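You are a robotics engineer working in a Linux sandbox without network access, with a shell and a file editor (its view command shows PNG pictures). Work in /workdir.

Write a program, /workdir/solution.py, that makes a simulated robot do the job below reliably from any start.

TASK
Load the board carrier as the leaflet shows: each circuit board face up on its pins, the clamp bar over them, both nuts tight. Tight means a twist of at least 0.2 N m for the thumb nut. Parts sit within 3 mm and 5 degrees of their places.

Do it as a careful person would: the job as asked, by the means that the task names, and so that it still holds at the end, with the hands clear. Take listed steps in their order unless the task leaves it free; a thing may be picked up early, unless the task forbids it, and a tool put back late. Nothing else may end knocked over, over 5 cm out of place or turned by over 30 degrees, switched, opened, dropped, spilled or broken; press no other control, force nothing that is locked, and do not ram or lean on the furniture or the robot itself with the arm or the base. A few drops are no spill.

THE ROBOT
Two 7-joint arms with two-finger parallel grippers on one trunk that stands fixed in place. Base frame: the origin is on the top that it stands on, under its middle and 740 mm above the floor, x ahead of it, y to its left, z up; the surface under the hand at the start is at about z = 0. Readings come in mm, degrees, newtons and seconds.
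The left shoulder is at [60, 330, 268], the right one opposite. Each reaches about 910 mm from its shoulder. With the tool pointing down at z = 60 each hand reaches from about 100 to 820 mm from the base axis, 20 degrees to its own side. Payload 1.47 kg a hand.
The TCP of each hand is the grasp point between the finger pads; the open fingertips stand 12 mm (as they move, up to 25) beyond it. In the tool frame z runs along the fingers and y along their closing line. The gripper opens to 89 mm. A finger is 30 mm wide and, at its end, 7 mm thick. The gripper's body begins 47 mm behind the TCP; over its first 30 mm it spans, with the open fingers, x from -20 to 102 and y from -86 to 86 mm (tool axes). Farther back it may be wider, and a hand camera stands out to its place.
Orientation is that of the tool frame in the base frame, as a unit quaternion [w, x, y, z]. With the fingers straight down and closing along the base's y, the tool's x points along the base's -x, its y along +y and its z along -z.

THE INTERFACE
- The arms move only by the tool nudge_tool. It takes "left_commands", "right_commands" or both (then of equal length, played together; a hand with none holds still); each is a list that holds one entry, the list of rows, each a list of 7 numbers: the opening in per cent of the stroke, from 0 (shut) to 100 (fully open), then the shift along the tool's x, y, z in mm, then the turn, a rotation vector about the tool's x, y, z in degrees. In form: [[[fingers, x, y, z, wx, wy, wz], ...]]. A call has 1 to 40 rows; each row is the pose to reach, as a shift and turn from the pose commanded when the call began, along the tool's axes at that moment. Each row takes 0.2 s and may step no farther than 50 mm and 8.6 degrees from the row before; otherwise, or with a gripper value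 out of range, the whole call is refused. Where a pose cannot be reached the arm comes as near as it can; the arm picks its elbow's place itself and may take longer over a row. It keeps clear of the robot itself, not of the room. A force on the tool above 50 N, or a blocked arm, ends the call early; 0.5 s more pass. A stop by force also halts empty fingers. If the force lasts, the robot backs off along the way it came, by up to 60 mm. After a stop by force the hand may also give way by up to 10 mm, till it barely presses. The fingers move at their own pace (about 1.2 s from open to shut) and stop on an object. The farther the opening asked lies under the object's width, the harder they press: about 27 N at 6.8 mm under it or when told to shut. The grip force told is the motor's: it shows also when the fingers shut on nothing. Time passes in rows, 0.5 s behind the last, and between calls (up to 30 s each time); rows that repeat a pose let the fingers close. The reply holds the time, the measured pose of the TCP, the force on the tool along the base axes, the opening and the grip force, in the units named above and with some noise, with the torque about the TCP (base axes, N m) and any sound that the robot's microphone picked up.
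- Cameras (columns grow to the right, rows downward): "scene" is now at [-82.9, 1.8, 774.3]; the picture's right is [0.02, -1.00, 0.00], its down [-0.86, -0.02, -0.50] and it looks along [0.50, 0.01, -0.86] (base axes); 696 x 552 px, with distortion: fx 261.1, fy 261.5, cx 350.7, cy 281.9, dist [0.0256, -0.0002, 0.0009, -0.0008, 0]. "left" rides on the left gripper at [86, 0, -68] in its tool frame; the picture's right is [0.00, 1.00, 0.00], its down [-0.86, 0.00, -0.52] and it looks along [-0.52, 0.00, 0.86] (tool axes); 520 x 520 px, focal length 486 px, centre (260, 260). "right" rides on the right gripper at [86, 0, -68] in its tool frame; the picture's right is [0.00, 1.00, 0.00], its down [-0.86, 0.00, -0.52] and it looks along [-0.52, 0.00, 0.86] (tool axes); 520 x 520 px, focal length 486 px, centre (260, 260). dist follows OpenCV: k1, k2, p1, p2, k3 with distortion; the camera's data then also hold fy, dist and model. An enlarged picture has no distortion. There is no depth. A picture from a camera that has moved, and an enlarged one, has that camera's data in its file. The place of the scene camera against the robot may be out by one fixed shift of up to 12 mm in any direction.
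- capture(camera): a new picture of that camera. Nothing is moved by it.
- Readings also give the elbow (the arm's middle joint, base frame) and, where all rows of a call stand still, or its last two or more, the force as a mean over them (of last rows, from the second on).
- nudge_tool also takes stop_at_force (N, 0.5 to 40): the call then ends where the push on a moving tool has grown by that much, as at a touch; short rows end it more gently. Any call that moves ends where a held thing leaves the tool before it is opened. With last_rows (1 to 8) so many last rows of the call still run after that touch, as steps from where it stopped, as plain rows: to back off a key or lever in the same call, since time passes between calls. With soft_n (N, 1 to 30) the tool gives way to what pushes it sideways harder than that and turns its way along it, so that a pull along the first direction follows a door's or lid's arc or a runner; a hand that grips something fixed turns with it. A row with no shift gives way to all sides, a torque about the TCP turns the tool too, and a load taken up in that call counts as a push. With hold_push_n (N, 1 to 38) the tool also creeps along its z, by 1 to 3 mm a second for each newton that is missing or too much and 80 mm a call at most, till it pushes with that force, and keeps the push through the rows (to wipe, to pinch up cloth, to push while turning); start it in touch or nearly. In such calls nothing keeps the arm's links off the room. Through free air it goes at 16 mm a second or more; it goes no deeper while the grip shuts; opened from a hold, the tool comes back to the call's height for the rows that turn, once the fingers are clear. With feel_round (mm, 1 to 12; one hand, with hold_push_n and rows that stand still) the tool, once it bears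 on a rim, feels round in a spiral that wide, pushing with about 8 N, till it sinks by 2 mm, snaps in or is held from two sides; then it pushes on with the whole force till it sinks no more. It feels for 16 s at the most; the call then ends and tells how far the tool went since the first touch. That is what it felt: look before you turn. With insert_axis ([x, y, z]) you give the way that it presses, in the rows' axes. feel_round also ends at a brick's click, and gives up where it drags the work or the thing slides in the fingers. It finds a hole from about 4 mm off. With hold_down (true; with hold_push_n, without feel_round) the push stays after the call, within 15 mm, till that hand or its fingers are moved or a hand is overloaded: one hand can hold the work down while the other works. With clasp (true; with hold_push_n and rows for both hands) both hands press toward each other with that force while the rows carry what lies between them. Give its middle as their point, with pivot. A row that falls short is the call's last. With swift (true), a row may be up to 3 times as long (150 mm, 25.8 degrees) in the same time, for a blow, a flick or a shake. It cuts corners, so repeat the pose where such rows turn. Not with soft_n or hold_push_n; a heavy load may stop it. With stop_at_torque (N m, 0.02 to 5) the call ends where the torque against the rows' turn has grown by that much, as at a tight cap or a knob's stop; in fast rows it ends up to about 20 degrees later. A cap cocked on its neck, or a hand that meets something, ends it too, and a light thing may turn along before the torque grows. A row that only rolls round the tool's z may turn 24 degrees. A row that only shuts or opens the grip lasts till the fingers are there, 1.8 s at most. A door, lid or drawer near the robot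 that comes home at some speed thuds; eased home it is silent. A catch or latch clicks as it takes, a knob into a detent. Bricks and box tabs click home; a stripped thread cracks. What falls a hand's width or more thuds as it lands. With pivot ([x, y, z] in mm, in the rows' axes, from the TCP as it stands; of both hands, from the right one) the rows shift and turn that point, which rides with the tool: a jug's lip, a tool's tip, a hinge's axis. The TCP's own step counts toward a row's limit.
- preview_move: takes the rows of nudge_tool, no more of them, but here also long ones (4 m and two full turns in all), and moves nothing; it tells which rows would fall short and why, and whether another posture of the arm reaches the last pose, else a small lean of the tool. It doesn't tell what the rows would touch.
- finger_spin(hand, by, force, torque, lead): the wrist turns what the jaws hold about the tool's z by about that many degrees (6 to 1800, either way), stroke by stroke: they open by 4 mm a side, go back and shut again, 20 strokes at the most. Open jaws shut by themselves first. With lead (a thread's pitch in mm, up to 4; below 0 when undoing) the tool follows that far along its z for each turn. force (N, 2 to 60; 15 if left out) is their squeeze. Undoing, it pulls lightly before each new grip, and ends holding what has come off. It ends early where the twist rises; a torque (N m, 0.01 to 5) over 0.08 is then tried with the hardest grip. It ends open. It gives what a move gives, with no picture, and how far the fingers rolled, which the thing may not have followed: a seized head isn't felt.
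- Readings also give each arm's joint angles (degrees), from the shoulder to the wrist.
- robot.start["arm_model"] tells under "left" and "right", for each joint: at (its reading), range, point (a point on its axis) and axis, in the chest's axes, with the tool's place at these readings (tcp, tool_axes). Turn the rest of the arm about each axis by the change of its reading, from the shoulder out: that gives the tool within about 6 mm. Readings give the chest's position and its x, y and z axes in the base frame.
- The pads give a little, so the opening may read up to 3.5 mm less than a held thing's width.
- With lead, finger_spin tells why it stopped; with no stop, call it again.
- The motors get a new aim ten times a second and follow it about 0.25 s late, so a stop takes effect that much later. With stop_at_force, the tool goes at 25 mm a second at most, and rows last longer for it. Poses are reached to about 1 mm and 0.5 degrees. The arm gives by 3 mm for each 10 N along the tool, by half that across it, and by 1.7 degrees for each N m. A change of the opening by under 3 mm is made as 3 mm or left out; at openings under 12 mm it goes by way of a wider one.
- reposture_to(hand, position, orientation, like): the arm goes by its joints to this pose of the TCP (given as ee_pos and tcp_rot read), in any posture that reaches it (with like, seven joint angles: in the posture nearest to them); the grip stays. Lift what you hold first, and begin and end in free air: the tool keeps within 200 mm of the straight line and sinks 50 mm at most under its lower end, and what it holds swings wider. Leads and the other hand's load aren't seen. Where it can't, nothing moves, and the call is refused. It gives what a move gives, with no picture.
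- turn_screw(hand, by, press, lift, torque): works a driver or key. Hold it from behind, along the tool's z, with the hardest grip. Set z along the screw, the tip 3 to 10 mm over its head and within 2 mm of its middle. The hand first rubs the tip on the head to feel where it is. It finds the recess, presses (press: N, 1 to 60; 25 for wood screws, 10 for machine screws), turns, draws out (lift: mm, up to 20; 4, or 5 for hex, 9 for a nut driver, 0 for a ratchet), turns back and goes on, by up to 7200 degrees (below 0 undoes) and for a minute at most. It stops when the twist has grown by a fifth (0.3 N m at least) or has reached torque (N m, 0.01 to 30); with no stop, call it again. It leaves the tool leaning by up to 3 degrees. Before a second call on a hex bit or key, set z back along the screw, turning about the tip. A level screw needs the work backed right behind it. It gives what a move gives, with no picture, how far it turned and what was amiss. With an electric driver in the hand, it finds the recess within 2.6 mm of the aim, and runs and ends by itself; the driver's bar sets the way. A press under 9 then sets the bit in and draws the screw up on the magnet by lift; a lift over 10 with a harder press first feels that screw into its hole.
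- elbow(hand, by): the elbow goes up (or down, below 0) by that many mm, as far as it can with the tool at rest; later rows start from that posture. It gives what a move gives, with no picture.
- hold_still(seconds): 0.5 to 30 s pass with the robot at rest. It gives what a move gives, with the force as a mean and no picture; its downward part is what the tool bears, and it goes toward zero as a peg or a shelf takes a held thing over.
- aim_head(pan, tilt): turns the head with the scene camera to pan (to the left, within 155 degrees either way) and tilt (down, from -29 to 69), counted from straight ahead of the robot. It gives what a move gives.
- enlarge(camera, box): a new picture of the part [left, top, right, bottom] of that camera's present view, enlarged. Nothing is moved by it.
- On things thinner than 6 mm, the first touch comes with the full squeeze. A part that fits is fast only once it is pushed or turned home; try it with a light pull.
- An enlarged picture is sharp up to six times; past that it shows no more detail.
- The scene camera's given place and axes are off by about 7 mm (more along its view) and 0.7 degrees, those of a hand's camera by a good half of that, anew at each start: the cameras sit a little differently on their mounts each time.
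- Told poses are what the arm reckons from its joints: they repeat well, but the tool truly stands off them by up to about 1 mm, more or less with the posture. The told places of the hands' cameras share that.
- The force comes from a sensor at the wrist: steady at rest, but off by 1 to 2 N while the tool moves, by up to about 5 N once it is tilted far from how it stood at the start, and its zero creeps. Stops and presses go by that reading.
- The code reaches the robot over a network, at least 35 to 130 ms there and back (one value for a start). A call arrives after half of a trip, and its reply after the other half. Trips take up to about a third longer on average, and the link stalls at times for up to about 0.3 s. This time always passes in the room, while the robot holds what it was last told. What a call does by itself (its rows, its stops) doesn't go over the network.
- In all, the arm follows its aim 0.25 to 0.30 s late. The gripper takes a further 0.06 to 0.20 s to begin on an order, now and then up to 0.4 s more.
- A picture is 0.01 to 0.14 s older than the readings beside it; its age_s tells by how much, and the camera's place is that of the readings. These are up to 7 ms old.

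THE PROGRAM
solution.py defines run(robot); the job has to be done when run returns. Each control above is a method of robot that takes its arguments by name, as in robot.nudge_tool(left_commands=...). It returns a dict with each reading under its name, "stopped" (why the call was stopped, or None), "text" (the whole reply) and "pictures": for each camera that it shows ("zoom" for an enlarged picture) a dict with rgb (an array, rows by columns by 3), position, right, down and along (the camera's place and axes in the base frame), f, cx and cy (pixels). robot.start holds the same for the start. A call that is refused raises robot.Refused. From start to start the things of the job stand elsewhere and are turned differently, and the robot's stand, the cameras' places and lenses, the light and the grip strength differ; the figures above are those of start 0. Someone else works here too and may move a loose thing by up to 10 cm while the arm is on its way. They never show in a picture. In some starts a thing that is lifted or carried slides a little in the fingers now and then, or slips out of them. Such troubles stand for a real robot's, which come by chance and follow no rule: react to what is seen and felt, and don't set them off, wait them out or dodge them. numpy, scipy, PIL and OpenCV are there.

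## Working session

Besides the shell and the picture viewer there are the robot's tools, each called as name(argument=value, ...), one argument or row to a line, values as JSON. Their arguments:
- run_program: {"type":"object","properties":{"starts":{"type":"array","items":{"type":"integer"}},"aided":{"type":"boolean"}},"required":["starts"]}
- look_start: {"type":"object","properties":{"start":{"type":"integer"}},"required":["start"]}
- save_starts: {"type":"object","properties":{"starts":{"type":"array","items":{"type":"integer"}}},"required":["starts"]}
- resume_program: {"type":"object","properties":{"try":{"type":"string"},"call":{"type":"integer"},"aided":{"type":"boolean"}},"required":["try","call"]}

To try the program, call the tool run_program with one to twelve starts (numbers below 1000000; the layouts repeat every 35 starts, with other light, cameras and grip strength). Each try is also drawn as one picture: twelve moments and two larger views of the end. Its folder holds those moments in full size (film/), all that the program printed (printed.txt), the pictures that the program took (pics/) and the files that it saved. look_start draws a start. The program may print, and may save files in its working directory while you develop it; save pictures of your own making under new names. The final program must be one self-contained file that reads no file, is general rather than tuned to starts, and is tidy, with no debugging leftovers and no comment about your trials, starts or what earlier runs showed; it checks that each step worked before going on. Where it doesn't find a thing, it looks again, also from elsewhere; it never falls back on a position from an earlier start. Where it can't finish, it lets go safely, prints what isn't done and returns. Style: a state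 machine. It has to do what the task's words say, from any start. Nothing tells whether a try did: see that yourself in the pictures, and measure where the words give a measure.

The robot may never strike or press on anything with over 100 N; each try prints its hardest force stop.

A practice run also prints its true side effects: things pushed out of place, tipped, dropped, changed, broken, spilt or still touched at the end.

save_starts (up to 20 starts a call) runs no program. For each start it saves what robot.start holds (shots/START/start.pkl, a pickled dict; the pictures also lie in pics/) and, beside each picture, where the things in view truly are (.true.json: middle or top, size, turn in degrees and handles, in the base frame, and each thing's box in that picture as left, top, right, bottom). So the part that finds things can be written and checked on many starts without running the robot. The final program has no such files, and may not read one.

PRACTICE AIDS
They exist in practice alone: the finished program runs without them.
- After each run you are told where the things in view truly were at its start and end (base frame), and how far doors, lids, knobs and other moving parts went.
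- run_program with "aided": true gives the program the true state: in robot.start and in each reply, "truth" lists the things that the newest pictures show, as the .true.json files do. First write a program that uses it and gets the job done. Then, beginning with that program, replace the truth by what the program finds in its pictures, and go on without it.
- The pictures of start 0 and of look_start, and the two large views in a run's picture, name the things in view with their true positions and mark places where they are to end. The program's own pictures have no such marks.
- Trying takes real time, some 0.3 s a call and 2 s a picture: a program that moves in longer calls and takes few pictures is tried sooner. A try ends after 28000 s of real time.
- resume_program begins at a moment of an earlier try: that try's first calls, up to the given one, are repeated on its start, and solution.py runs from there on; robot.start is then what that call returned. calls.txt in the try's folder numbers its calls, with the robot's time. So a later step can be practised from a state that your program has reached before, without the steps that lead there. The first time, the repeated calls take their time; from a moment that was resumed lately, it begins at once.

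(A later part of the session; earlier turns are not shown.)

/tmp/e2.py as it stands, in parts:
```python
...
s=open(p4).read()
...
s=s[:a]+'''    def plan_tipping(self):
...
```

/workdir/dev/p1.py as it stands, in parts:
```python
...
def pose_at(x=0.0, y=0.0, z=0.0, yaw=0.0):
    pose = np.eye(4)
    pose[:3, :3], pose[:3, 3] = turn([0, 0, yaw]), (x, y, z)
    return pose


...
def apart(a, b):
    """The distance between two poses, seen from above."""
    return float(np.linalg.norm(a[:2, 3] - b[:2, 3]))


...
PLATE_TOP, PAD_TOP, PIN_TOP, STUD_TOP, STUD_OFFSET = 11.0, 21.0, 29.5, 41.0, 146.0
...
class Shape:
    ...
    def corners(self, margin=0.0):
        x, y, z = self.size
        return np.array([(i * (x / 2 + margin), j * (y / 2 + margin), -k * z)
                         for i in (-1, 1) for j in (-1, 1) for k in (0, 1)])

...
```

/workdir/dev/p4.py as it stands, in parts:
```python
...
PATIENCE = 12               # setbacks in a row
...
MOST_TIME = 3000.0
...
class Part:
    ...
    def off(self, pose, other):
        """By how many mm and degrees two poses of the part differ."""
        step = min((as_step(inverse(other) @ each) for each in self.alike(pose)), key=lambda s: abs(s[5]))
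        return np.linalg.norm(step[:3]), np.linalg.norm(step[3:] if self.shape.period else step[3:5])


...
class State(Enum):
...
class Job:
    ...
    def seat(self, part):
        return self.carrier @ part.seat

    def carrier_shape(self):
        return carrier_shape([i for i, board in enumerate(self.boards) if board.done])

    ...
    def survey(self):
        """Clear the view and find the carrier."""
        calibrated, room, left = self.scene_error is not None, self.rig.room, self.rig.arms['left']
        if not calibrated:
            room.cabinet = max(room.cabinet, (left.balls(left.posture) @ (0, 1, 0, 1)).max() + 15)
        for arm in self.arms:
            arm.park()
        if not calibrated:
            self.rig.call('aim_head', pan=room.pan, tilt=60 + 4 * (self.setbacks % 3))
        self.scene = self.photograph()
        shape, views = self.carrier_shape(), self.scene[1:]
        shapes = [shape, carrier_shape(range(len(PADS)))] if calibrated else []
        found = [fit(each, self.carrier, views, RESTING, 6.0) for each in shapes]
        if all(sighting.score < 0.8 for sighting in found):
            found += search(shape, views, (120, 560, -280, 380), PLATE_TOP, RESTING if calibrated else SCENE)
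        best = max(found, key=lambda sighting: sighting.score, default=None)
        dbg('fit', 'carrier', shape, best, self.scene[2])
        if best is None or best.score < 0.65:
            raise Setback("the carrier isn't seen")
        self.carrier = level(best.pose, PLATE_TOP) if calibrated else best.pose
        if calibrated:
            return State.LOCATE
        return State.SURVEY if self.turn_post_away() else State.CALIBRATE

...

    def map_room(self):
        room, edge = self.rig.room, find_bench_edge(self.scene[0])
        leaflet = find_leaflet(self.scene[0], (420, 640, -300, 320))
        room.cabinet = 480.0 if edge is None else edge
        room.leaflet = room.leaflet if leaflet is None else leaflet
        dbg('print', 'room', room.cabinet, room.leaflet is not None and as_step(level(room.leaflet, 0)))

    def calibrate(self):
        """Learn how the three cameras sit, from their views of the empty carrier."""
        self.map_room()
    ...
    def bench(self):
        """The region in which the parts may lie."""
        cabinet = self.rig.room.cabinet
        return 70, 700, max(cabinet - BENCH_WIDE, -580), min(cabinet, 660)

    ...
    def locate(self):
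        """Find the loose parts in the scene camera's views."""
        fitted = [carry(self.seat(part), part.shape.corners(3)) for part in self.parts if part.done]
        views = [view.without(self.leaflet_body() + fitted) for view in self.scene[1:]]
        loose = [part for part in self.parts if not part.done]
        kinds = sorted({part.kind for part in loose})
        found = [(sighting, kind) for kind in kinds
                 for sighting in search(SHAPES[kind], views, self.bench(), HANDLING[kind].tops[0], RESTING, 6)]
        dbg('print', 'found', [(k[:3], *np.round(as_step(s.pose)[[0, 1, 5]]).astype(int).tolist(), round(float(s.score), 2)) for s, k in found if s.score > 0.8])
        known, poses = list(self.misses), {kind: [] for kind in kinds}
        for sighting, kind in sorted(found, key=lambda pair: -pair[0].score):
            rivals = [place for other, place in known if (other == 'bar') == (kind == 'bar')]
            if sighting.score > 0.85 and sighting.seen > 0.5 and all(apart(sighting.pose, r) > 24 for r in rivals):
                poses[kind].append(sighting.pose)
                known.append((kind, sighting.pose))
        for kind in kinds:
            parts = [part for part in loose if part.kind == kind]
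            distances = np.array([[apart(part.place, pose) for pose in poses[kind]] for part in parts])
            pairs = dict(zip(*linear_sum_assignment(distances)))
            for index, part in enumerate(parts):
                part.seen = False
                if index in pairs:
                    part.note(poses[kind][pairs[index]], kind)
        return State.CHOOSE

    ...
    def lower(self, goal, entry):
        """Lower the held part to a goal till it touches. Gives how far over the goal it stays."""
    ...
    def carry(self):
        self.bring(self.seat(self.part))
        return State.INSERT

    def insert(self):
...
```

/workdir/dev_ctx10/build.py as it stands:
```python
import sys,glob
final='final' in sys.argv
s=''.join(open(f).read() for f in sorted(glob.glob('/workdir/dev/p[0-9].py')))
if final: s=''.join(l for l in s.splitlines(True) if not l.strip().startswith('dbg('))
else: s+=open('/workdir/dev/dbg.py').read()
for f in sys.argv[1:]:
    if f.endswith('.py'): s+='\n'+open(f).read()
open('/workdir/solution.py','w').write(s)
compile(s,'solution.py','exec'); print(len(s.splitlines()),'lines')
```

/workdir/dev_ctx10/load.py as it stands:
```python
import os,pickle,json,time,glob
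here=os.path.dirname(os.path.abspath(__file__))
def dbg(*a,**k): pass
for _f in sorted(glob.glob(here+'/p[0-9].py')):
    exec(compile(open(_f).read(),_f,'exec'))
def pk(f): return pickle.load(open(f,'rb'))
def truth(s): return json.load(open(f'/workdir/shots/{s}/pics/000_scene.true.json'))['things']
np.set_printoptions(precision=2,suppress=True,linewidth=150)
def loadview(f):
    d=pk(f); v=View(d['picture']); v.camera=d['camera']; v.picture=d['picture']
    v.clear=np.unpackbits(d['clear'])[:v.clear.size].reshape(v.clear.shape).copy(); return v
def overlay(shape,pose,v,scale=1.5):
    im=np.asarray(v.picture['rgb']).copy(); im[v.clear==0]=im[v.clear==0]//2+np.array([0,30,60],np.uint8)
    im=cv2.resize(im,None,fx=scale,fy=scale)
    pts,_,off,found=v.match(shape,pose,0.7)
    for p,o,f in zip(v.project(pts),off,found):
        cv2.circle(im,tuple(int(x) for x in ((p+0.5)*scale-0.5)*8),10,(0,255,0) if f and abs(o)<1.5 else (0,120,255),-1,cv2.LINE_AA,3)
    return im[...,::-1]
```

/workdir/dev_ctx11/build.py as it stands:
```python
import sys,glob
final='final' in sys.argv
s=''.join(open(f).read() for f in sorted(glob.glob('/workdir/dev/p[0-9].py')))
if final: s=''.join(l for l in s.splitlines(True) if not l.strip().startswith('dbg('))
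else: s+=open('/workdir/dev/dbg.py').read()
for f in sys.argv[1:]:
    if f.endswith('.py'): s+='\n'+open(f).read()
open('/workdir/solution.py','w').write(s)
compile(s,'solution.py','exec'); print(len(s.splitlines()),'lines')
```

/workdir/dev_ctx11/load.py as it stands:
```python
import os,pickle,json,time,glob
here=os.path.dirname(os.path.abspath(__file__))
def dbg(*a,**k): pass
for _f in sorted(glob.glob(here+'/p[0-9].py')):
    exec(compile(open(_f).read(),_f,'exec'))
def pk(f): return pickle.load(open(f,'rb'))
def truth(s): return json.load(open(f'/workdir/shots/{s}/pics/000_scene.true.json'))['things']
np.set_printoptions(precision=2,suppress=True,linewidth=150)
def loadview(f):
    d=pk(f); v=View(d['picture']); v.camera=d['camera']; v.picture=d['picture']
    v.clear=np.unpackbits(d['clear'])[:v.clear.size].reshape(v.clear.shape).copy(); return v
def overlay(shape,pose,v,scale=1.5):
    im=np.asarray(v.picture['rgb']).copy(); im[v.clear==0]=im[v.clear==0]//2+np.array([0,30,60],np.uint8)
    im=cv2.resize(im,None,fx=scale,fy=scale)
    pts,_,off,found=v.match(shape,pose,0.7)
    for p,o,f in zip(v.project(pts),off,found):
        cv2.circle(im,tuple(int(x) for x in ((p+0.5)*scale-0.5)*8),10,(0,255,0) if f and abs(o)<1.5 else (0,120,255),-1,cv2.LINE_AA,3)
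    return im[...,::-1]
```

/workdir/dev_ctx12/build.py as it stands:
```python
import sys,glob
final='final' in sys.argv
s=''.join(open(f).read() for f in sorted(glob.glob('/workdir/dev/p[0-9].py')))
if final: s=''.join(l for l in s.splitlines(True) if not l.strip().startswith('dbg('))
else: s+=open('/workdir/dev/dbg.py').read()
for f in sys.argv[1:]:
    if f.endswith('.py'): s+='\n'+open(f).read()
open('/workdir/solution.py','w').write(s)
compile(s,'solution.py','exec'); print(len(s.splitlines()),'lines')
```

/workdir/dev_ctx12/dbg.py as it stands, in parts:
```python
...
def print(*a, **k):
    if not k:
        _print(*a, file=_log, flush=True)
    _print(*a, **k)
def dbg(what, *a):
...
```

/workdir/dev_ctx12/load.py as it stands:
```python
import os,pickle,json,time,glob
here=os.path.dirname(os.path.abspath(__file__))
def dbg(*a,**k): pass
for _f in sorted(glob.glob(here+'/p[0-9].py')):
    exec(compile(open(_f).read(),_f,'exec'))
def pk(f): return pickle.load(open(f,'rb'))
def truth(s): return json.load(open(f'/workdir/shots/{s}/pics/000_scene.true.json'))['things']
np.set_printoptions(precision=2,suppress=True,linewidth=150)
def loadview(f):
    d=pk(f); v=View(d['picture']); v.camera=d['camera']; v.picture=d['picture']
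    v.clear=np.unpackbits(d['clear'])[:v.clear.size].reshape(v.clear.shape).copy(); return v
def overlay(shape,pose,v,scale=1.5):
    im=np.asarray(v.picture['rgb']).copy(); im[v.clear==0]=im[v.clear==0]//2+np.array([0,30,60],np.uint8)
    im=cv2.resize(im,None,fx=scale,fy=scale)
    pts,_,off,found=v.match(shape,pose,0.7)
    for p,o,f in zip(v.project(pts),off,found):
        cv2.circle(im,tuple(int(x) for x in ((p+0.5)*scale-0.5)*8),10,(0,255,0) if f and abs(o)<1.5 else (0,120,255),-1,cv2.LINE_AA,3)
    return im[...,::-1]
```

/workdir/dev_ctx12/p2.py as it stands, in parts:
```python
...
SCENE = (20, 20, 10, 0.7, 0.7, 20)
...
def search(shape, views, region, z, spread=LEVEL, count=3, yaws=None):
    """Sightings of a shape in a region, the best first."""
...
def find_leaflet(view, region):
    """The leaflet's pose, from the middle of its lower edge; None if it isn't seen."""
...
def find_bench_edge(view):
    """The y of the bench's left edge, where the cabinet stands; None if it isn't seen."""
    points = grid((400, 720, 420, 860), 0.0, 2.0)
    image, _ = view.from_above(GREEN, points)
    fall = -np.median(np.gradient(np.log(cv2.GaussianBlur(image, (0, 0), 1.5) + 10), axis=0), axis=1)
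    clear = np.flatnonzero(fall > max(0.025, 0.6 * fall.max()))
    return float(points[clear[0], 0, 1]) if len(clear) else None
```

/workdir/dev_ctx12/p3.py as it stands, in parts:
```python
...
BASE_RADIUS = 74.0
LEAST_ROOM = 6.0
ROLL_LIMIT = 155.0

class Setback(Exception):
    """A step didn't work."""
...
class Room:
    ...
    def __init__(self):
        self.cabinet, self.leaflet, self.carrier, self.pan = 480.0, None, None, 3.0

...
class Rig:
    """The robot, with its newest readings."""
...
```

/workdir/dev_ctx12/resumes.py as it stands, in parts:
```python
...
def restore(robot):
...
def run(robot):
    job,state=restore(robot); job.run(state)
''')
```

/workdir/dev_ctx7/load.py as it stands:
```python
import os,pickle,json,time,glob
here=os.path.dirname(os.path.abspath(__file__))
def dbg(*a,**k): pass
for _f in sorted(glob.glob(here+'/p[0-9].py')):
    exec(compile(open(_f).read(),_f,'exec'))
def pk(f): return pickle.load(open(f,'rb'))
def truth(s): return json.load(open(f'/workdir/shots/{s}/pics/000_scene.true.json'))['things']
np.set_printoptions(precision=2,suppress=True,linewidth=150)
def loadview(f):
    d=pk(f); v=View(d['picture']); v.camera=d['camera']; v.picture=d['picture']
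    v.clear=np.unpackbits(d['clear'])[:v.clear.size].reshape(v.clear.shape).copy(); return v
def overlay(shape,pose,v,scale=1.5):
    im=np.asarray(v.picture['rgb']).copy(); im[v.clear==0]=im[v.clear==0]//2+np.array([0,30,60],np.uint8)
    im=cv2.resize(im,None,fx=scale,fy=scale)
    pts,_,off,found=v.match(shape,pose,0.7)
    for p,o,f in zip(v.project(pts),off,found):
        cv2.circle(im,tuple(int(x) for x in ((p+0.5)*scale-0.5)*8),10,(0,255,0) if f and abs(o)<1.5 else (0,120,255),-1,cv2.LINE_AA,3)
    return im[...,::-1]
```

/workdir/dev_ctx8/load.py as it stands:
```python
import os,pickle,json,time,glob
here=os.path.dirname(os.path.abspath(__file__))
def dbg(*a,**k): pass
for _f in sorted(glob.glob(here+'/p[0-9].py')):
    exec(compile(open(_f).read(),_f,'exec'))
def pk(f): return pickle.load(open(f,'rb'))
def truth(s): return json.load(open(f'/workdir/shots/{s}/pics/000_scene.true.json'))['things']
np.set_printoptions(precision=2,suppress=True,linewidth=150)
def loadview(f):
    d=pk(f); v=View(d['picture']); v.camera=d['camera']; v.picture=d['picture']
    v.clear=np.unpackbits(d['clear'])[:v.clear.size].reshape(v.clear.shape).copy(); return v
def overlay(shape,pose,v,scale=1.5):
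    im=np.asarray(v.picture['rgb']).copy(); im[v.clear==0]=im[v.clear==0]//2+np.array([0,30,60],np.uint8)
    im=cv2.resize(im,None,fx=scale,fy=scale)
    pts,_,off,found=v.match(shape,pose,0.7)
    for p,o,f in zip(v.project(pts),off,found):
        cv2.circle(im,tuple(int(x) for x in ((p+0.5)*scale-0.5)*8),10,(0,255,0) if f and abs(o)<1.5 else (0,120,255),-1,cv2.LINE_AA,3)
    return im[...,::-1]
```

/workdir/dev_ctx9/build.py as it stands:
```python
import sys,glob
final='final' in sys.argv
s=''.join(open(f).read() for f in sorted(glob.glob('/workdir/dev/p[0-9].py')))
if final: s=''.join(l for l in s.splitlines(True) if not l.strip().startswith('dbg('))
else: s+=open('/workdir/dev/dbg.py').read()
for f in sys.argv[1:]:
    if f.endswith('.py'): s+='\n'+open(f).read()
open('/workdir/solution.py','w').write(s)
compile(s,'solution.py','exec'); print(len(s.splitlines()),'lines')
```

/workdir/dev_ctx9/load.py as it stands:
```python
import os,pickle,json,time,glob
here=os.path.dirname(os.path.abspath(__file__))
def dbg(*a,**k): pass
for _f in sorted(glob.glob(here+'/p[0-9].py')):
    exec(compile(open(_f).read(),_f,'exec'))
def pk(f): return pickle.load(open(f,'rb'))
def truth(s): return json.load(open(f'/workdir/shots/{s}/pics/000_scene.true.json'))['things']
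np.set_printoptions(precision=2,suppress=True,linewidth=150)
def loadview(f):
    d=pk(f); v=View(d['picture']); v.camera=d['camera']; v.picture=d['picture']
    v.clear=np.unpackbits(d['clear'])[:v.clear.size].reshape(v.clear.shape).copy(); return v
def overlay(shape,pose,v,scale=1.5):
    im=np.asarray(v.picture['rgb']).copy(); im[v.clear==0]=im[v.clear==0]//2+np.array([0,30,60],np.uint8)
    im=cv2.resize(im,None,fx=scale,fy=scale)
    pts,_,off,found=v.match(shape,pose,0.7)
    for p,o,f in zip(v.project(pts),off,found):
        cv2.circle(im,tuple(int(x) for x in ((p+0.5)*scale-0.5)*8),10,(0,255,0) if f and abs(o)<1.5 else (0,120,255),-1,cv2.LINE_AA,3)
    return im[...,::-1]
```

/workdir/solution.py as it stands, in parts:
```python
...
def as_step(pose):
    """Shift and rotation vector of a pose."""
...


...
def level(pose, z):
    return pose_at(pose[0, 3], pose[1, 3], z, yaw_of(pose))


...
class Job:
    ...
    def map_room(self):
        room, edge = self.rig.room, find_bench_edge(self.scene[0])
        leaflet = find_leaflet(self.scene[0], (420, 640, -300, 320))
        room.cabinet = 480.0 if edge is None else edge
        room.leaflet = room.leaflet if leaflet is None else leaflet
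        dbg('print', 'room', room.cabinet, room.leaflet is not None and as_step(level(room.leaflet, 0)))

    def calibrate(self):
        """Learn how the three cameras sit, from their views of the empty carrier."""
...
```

```bash
cd /workdir && cat > dev/t_wide.py <<'E'
import sys,re; sys.path.insert(0,'/workdir/dev')
from load import *
for r in sorted(glob.glob('/workdir/runs/04[23]_*')+glob.glob('/workdir/runs/050_*')):
    vs=[loadview(f'{r}/v00{i}_scene.pkl') for i in (1,2,3,4)]
    shape=carrier_shape(); t0=time.time()
    a=search(shape,vs[1:],(120,560,-280,380),PLATE_TOP,SCENE); t1=time.time()
    b=search(shape,vs[1:],(70,700,-580,480),PLATE_TOP,SCENE); t2=time.time()
    la=find_leaflet(vs[0],(420,640,-300,320)); t3=time.time(); lb=find_leaflet(vs[0],(70,700,-580,480)); t4=time.time()
    print(r[-12:],'%.1f %.1f'%(t1-t0,t2-t1),[round(float(s.score),2) for s in a],[round(float(s.score),2) for s in b],round(apart(a[0].pose,b[0].pose),1),'| %.1f %.1f'%(t3-t2,t4-t3),la is not None,lb is not None and round(apart(la,lb),1),flush=True)
E
python dev/t_wide.py
```

```text
042_start248 0.7 1.0 [1.0, 0.48, 0.44] [1.0, 0.48, 0.44] 0.0 | 0.3 0.5 True 0.0
042_start257 0.7 0.9 [1.0, 0.53, 0.48] [1.0, 0.53, 0.48] 0.0 | 0.3 0.5 True 0.0
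042_start258 0.7 0.9 [1.0, 0.53, 0.44] [1.0, 0.5, 0.44] 0.0 | 0.3 0.5 True 0.0
042_start259 0.6 0.9 [1.0, 0.54, 0.52] [1.0, 0.54, 0.52] 0.0 | 0.3 0.5 True 0.0
042_start262 0.6 0.9 [1.0, 0.48, 0.44] [1.0, 0.48, 0.44] 0.0 | 0.3 0.5 True 0.0
042_start264 0.6 0.9 [1.0, 0.53, 0.51] [1.0, 0.52, 0.51] 0.0 | 0.3 0.5 True 0.0
042_start268 0.7 1.0 [1.0, 0.54, 0.51] [1.0, 0.54, 0.51] 0.0 | 0.3 0.5 True 0.2
042_start269 0.7 1.0 [1.0, 0.49, 0.46] [1.0, 0.49, 0.46] 0.0 | 0.3 0.5 True 0.0
042_start272 0.7 1.0 [1.0, 0.52, 0.45] [1.0, 0.52, 0.45] 0.0 | 0.3 0.5 True 0.0
042_start273 0.7 1.0 [1.0, 0.56, 0.48] [1.0, 0.57, 0.48] 0.0 | 0.3 0.5 True 0.0
042_start275 0.7 1.0 [1.0, 0.55, 0.51] [1.0, 0.54, 0.49] 0.0 | 0.3 0.5 True 0.0
042_start278 0.7 1.0 [1.0, 0.54, 0.51] [1.0, 0.54, 0.51] 0.0 | 0.3 0.5 True 0.0
043_start282 0.7 1.0 [1.0, 0.51, 0.5] [1.0, 0.51, 0.49] 0.0 | 0.3 0.5 True 0.0
043_start285 0.7 1.0 [1.0, 0.5, 0.48] [1.0, 0.5, 0.48] 0.0 | 0.3 0.5 True 0.0
043_start286 0.7 1.0 [1.0, 0.48, 0.42] [1.0, 0.49, 0.42] 0.0 | 0.3 0.5 True 0.0
043_start287 0.7 1.0 [1.0, 0.52, 0.49] [1.0, 0.52, 0.49] 0.0 | 0.3 0.5 True 0.0
043_start288 0.7 1.0 [1.0, 0.52, 0.49] [1.0, 0.52, 0.49] 0.0 | 0.3 0.5 True 0.1
043_start291 0.7 1.0 [1.0, 0.53, 0.52] [1.0, 0.53, 0.52] 0.0 | 0.3 0.5 True 0.0
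043_start295 0.7 0.9 [1.0, 0.54, 0.49] [1.0, 0.54, 0.49] 0.0 | 0.3 0.5 True 0.0
043_start296 0.7 0.9 [1.0, 0.55, 0.51] [1.0, 0.55, 0.51] 0.0 | 0.3 0.5 True 0.0
043_start301 0.7 0.9 [1.0, 0.58, 0.52] [1.0, 0.58, 0.52] 0.0 | 0.3 0.5 True 0.0
043_start306 0.7 0.9 [0.99, 0.54, 0.5] [0.99, 0.54, 0.5] 0.0 | 0.3 0.5 True 0.0
043_start309 0.7 0.9 [1.0, 0.56, 0.5] [1.0, 0.56, 0.5] 0.0 | 0.3 0.5 True 0.0
043_start312 0.7 0.9 [1.0, 0.53, 0.49] [1.0, 0.53, 0.49] 0.0 | 0.3 0.5 True 0.0
050_start317 0.6 0.9 [1.0, 0.51, 0.49] [1.0, 0.51, 0.49] 0.0 | 0.3 0.5 True 0.0
050_start320 0.6 0.9 [1.0, 0.5, 0.46] [1.0, 0.5, 0.46] 0.0 | 0.3 0.5 True 0.0
050_start323 0.6 0.9 [1.0, 0.53, 0.49] [1.0, 0.53, 0.49] 0.0 | 0.3 0.5 True 0.0
050_start324 0.6 0.9 [0.99, 0.5, 0.5] [0.99, 0.5, 0.5] 0.0 | 0.3 0.5 True 0.0
050_start325 0.7 0.9 [1.0, 0.56, 0.48] [1.0, 0.56, 0.48] 0.0 | 0.3 0.5 True 0.0
050_start333 0.7 1.0 [1.0, 0.51, 0.48] [1.0, 0.51, 0.48] 0.0 | 0.3 0.5 True 0.0
050_start335 0.7 1.0 [1.0, 0.49, 0.46] [1.0, 0.49, 0.46] 0.0 | 0.3 0.5 True 0.0
050_start337 0.7 1.0 [0.99, 0.51, 0.46] [0.99, 0.51, 0.46] 0.0 | 0.3 0.5 True 0.0
050_start341 0.7 1.0 [0.99, 0.51, 0.45] [0.99, 0.59, 0.51] 0.0 | 0.3 0.5 True 0.0
050_start342 0.7 0.9 [1.0, 0.52, 0.47] [1.0, 0.52, 0.47] 0.0 | 0.3 0.5 True 0.0
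050_start346 0.7 1.0 [1.0, 0.49, 0.49] [1.0, 0.49, 0.49] 0.0 | 0.3 0.5 True 0.0
050_start349 0.7 1.0 [1.0, 0.51, 0.5] [1.0, 0.51, 0.5] 0.0 | 0.3 0.5 True 0.0
```

```bash
cd /workdir && grep -h "^   room" runs/04[23]_*/log.txt runs/050_*/log.txt runs/024_*/log.txt | awk '{print $2, ($3=="False"?"noleaf":"")}' | sort -n | uniq -c | head -12; python - <<'E'
import sys; sys.path.insert(0,'/workdir/dev'); from ed import *
sub(p4,"search(shape, views, (120, 560, -280, 380), PLATE_TOP,","search(shape, views, self.bench(), PLATE_TOP,")
sub(p4,"""    def map_room(self):
        room, edge = self.rig.room, find_bench_edge(self.scene[0])
        leaflet = find_leaflet(self.scene[0], (420, 640, -300, 320))
        room.cabinet = 480.0 if edge is None else edge
        room.leaflet = room.leaflet if leaflet is None else leaflet
""","""    def map_room(self):
        \"\"\"Find what the arms must keep off.\"\"\"
        room, view = self.rig.room, self.scene[0]
        edge, leaflet = find_bench_edge(view), find_leaflet(view, self.bench())
        if (edge is None or leaflet is None) and self.setbacks < 2:
            raise Setback("the leaflet or the bench's edge isn't seen")
        room.cabinet = NARROW_ROOM if edge is None else edge
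        room.leaflet = room.leaflet if leaflet is None else leaflet
""")
sub(p3,"self.cabinet, self.leaflet, self.carrier, self.pan = 480.0, None, None, 3.0","self.cabinet, self.leaflet, self.carrier, self.pan = NARROW_ROOM, None, None, 3.0")
sub(p3,"LEAST_ROOM = 6.0\n","NARROW_ROOM = 480.0     # how far to the left the arms go as long as the bench's edge isn't known\nLEAST_ROOM = 6.0\n")
E
sed -n '/def calibrate(self)/,/return State.LOCATE/p' dev/p4.py
```

```text
      3 490.0 
      2 516.0 
      2 520.0 
      1 522.0 
      1 526.0 
      1 528.0 
      1 532.0 
      3 534.0 
      2 536.0 
      3 538.0 
      9 540.0 
      5 542.0 
    def calibrate(self):
        """Learn how the three cameras sit, from their views of the empty carrier."""
        self.map_room()
        seen, self.carrier = self.carrier, level(self.carrier, PLATE_TOP)
        for arm in self.arms[::-1]:
            self.arm = arm
            self.calibrate_hand()
        self.scene_error = inverse(self.scene[0].told) @ self.carrier @ inverse(seen) @ self.scene[0].camera
        dbg('print', 'scene error', as_step(self.scene_error))
        for view in self.scene:
            view.camera = view.told @ self.scene_error
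        self.map_room()
        self.rig.room.carrier = self.carrier
        for part in self.parts:
            part.place = pose_at(y=400 * part.side) @ self.seat(part)
        self.setbacks = 0
        return State.LOCATE
```

```bash
cd /workdir && python - <<'E'
import sys; sys.path.insert(0,'/workdir/dev'); from ed import *
sub(p4,"""        \"\"\"Find what the arms must keep off.\"\"\"
""","""        \"\"\"Note what the arms must keep off. Gives whether all of it was seen.\"\"\"
""")
sub(p4,"""        if (edge is None or leaflet is None) and self.setbacks < 2:
            raise Setback("the leaflet or the bench's edge isn't seen")
        room.cabinet = NARROW_ROOM if edge is None else edge
""","""        room.cabinet = room.cabinet if edge is None else edge
""")
sub(p4,"""room.leaflet is not None and as_step(level(room.leaflet, 0)))
""","""room.leaflet is not None and as_step(level(room.leaflet, 0)))
        return edge is not None and leaflet is not None
""")
sub(p4,"""        self.map_room()
        seen, self.carrier""","""        if not self.map_room() and self.setbacks < 2:
            raise Setback("the leaflet or the bench's edge isn't seen")
        seen, self.carrier""")
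E
python dev/build.py final && python dev/lint.py && sed -n '/^class Job/,/def calibrate_hand/p' solution.py
```

```text
1855 lines
unused local outline camera
False 1855
class Job:
    """The state machine. Each state is the method of its name, and gives the next state."""

    def __init__(self, robot):
        self.rig = Rig(robot)
        self.arms = list(self.rig.arms.values())
        self.parts = [Part(f'{kind} board on pad {index + 1}', kind, pad_seat(index), side)
                      for index, (kind, _, _, side) in enumerate(PADS)]
        self.parts += [Part('clamp bar', 'bar', BAR_SEAT), Part('first nut', 'nut', nut_seat(-1)),
                       Part('second nut', 'nut', nut_seat(1))]
        self.boards, self.bar, self.nuts = self.parts[:-3], self.parts[-3], self.parts[-2:]
        self.part = self.arm = self.grip = self.in_hand = self.carrier = self.scene_error = None
        self.scene, self.reviewed = [], False
        self.misses = []        # kinds and places where a close look found no such part
        self.unsearched = []    # spots that the hunt for the part has yet to look at
        self.tried = []         # the ways in which the part has been gone for, and where
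        self.setbacks = 0
        self.free_twist = 0.0   # what the torque sensor reads with open fingers

    def run(self, state=State.SURVEY):
        while state is not State.FINISH and self.rig.readings['clock'] < MOST_TIME:
            try:
                state = getattr(self, state.name.lower())()
            except (Setback, cv2.error, np.linalg.LinAlgError) as setback:
                print(f'{state.name.lower()}: {setback}')
                self.setbacks += 1
                state = State.RECOVER if self.setbacks <= PATIENCE else State.FINISH
        self.finish()

    def seat(self, part):
        return self.carrier @ part.seat

    def carrier_shape(self):
        return carrier_shape([i for i, board in enumerate(self.boards) if board.done])

    def ground(self):
        """What the fingers may meet besides the part: the carrier, the rests and the other parts."""
        boxes = [(self.carrier, CARRIER_SIZE)] + [(level(self.seat(nut), STUD_TOP), (6, 6)) for nut in self.nuts]
        for board in self.boards:
            size, pad = np.array(BOARD_SIZES[board.kind]), level(self.seat(board), PAD_TOP)
            boxes += [(pad, size - PAD_INSET)]
            boxes += [(pad @ pose_at(*hole, PIN_TOP - PAD_TOP), (6, 6)) for hole in board_holes(*size)]
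            if board.home is not None:
                boxes += [(level(board.home, REST_PLATE), REST_CELL),
                          (level(board.home, REST_TOP), size - REST_INSET)]
        return Ground(boxes + [(part.place, part.shape.size[:2]) for part in self.parts
                               if part is not self.part and part.home is not None])

    # ------------------------------------------------------------ finding

    def photograph(self):
        """The scene camera's whole view, and the bench in three enlarged pieces."""
        whole = View(self.rig.picture('scene'))
        views = [whole]
        for y in (-330, 40, 410):
            pixels = whole.project(np.array([(x, y + dy, 0) for x in (60, 700) for dy in (-210, 210)]))
            box = np.r_[np.maximum(pixels.min(0), 0), np.minimum(pixels.max(0), whole.clear.shape[::-1])]
            views.append(View(self.rig.picture('scene', box)))
        for view in views:
            view.camera = view.told @ (np.eye(4) if self.scene_error is None else self.scene_error)
        return views

    def survey(self):
        """Clear the view and find the carrier."""
        calibrated, room, left = self.scene_error is not None, self.rig.room, self.rig.arms['left']
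        if not calibrated:
            room.cabinet = max(room.cabinet, (left.balls(left.posture) @ (0, 1, 0, 1)).max() + 15)
        for arm in self.arms:
            arm.park()
        if not calibrated:
            self.rig.call('aim_head', pan=room.pan, tilt=60 + 4 * (self.setbacks % 3))
        self.scene = self.photograph()
        shape, views = self.carrier_shape(), self.scene[1:]
        shapes = [shape, carrier_shape(range(len(PADS)))] if calibrated else []
        found = [fit(each, self.carrier, views, RESTING, 6.0) for each in shapes]
        if all(sighting.score < 0.8 for sighting in found):
            found += search(shape, views, self.bench(), PLATE_TOP, RESTING if calibrated else SCENE)
        best = max(found, key=lambda sighting: sighting.score, default=None)
        if best is None or best.score < 0.65:
            raise Setback("the carrier isn't seen")
        self.carrier = level(best.pose, PLATE_TOP) if calibrated else best.pose
        if calibrated:
            return State.LOCATE
        return State.SURVEY if self.turn_post_away() else State.CALIBRATE

    def turn_post_away(self):
        """Choose another pan if the post's bracket would be in the way of turning a nut."""
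        room = self.rig.room
        studs = np.array([(*self.seat(nut)[:2, 3], 97, 0) for nut in self.nuts])
        pan = next((pan for pan in (room.pan, 20, -20, 35, -35) if gaps(studs, room.post(pan)) > 54), room.pan)
        changed, room.pan = pan != room.pan, pan
        return changed

    def map_room(self):
        """Note what the arms must keep off. Gives whether all of it was seen."""
        room, view = self.rig.room, self.scene[0]
        edge, leaflet = find_bench_edge(view), find_leaflet(view, self.bench())
        room.cabinet = room.cabinet if edge is None else edge
        room.leaflet = room.leaflet if leaflet is None else leaflet
        return edge is not None and leaflet is not None

    def calibrate(self):
        """Learn how the three cameras sit, from their views of the empty carrier."""
        if not self.map_room() and self.setbacks < 2:
            raise Setback("the leaflet or the bench's edge isn't seen")
        seen, self.carrier = self.carrier, level(self.carrier, PLATE_TOP)
        for arm in self.arms[::-1]:
            self.arm = arm
            self.calibrate_hand()
        self.scene_error = inverse(self.scene[0].told) @ self.carrier @ inverse(seen) @ self.scene[0].camera
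        for view in self.scene:
            view.camera = view.told @ self.scene_error
        self.map_room()
        self.rig.room.carrier = self.carrier
        for part in self.parts:
            part.place = pose_at(y=400 * part.side) @ self.seat(part)
        self.setbacks = 0
        return State.LOCATE

    def calibrate_hand(self):
```

```bash
cd /workdir && python - <<'E'
import sys; sys.path.insert(0,'/workdir/dev'); from ed import *
sub(p4,"""    def run(self, state=State.SURVEY):
        while state is not State.FINISH and self.rig.readings['clock'] < MOST_TIME:
            dbg('state', state, self)
            try:
                state = getattr(self, state.name.lower())()
            except (Setback, cv2.error, np.linalg.LinAlgError) as setback:
                print(f'{state.name.lower()}: {setback}')
                self.setbacks += 1
                state = State.RECOVER if self.setbacks <= PATIENCE else State.FINISH
""","""    def run(self):
        while self.state is not State.FINISH and self.rig.readings['clock'] < MOST_TIME:
            dbg('state', self.state, self)
            step = self.state.name.lower()
            try:
                self.state = getattr(self, step)()
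            except (Setback, cv2.error, np.linalg.LinAlgError) as setback:
                print(f'{step}: {setback}')
                self.setbacks += 1
                self.state = State.RECOVER if self.setbacks <= PATIENCE else State.FINISH
""")
sub(p4,"""        self.rig = Rig(robot)
""","""        self.state, self.rig = State.SURVEY, Rig(robot)
""")
sub('/workdir/dev/resumes.py',"job,state=restore(robot); job.run(state)","job,state=restore(robot); job.state=state; job.run()")
sub(p4,"""        self.rig.room.carrier = self.carrier
        for part in self.parts:
            part.place = pose_at(y=400""","""        for part in self.parts:
            part.place = pose_at(y=400""")
sub(p4,"""        fitted = [carry(self.seat(part), part.shape.corners(3)) for part in self.parts if part.done]
""","""        self.rig.room.carrier = self.carrier
        for part in self.parts:
            part.place = self.seat(part) if part.done else part.place
        fitted = [carry(part.place, part.shape.corners(3)) for part in self.parts if part.done]
""")
E
python dev/build.py final && python dev/lint.py; python dev/build.py; rm -rf dev_ctx12; cp -r dev dev_ctx12
```

```text
1858 lines
unused local outline camera
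False 1858
1961 lines
```

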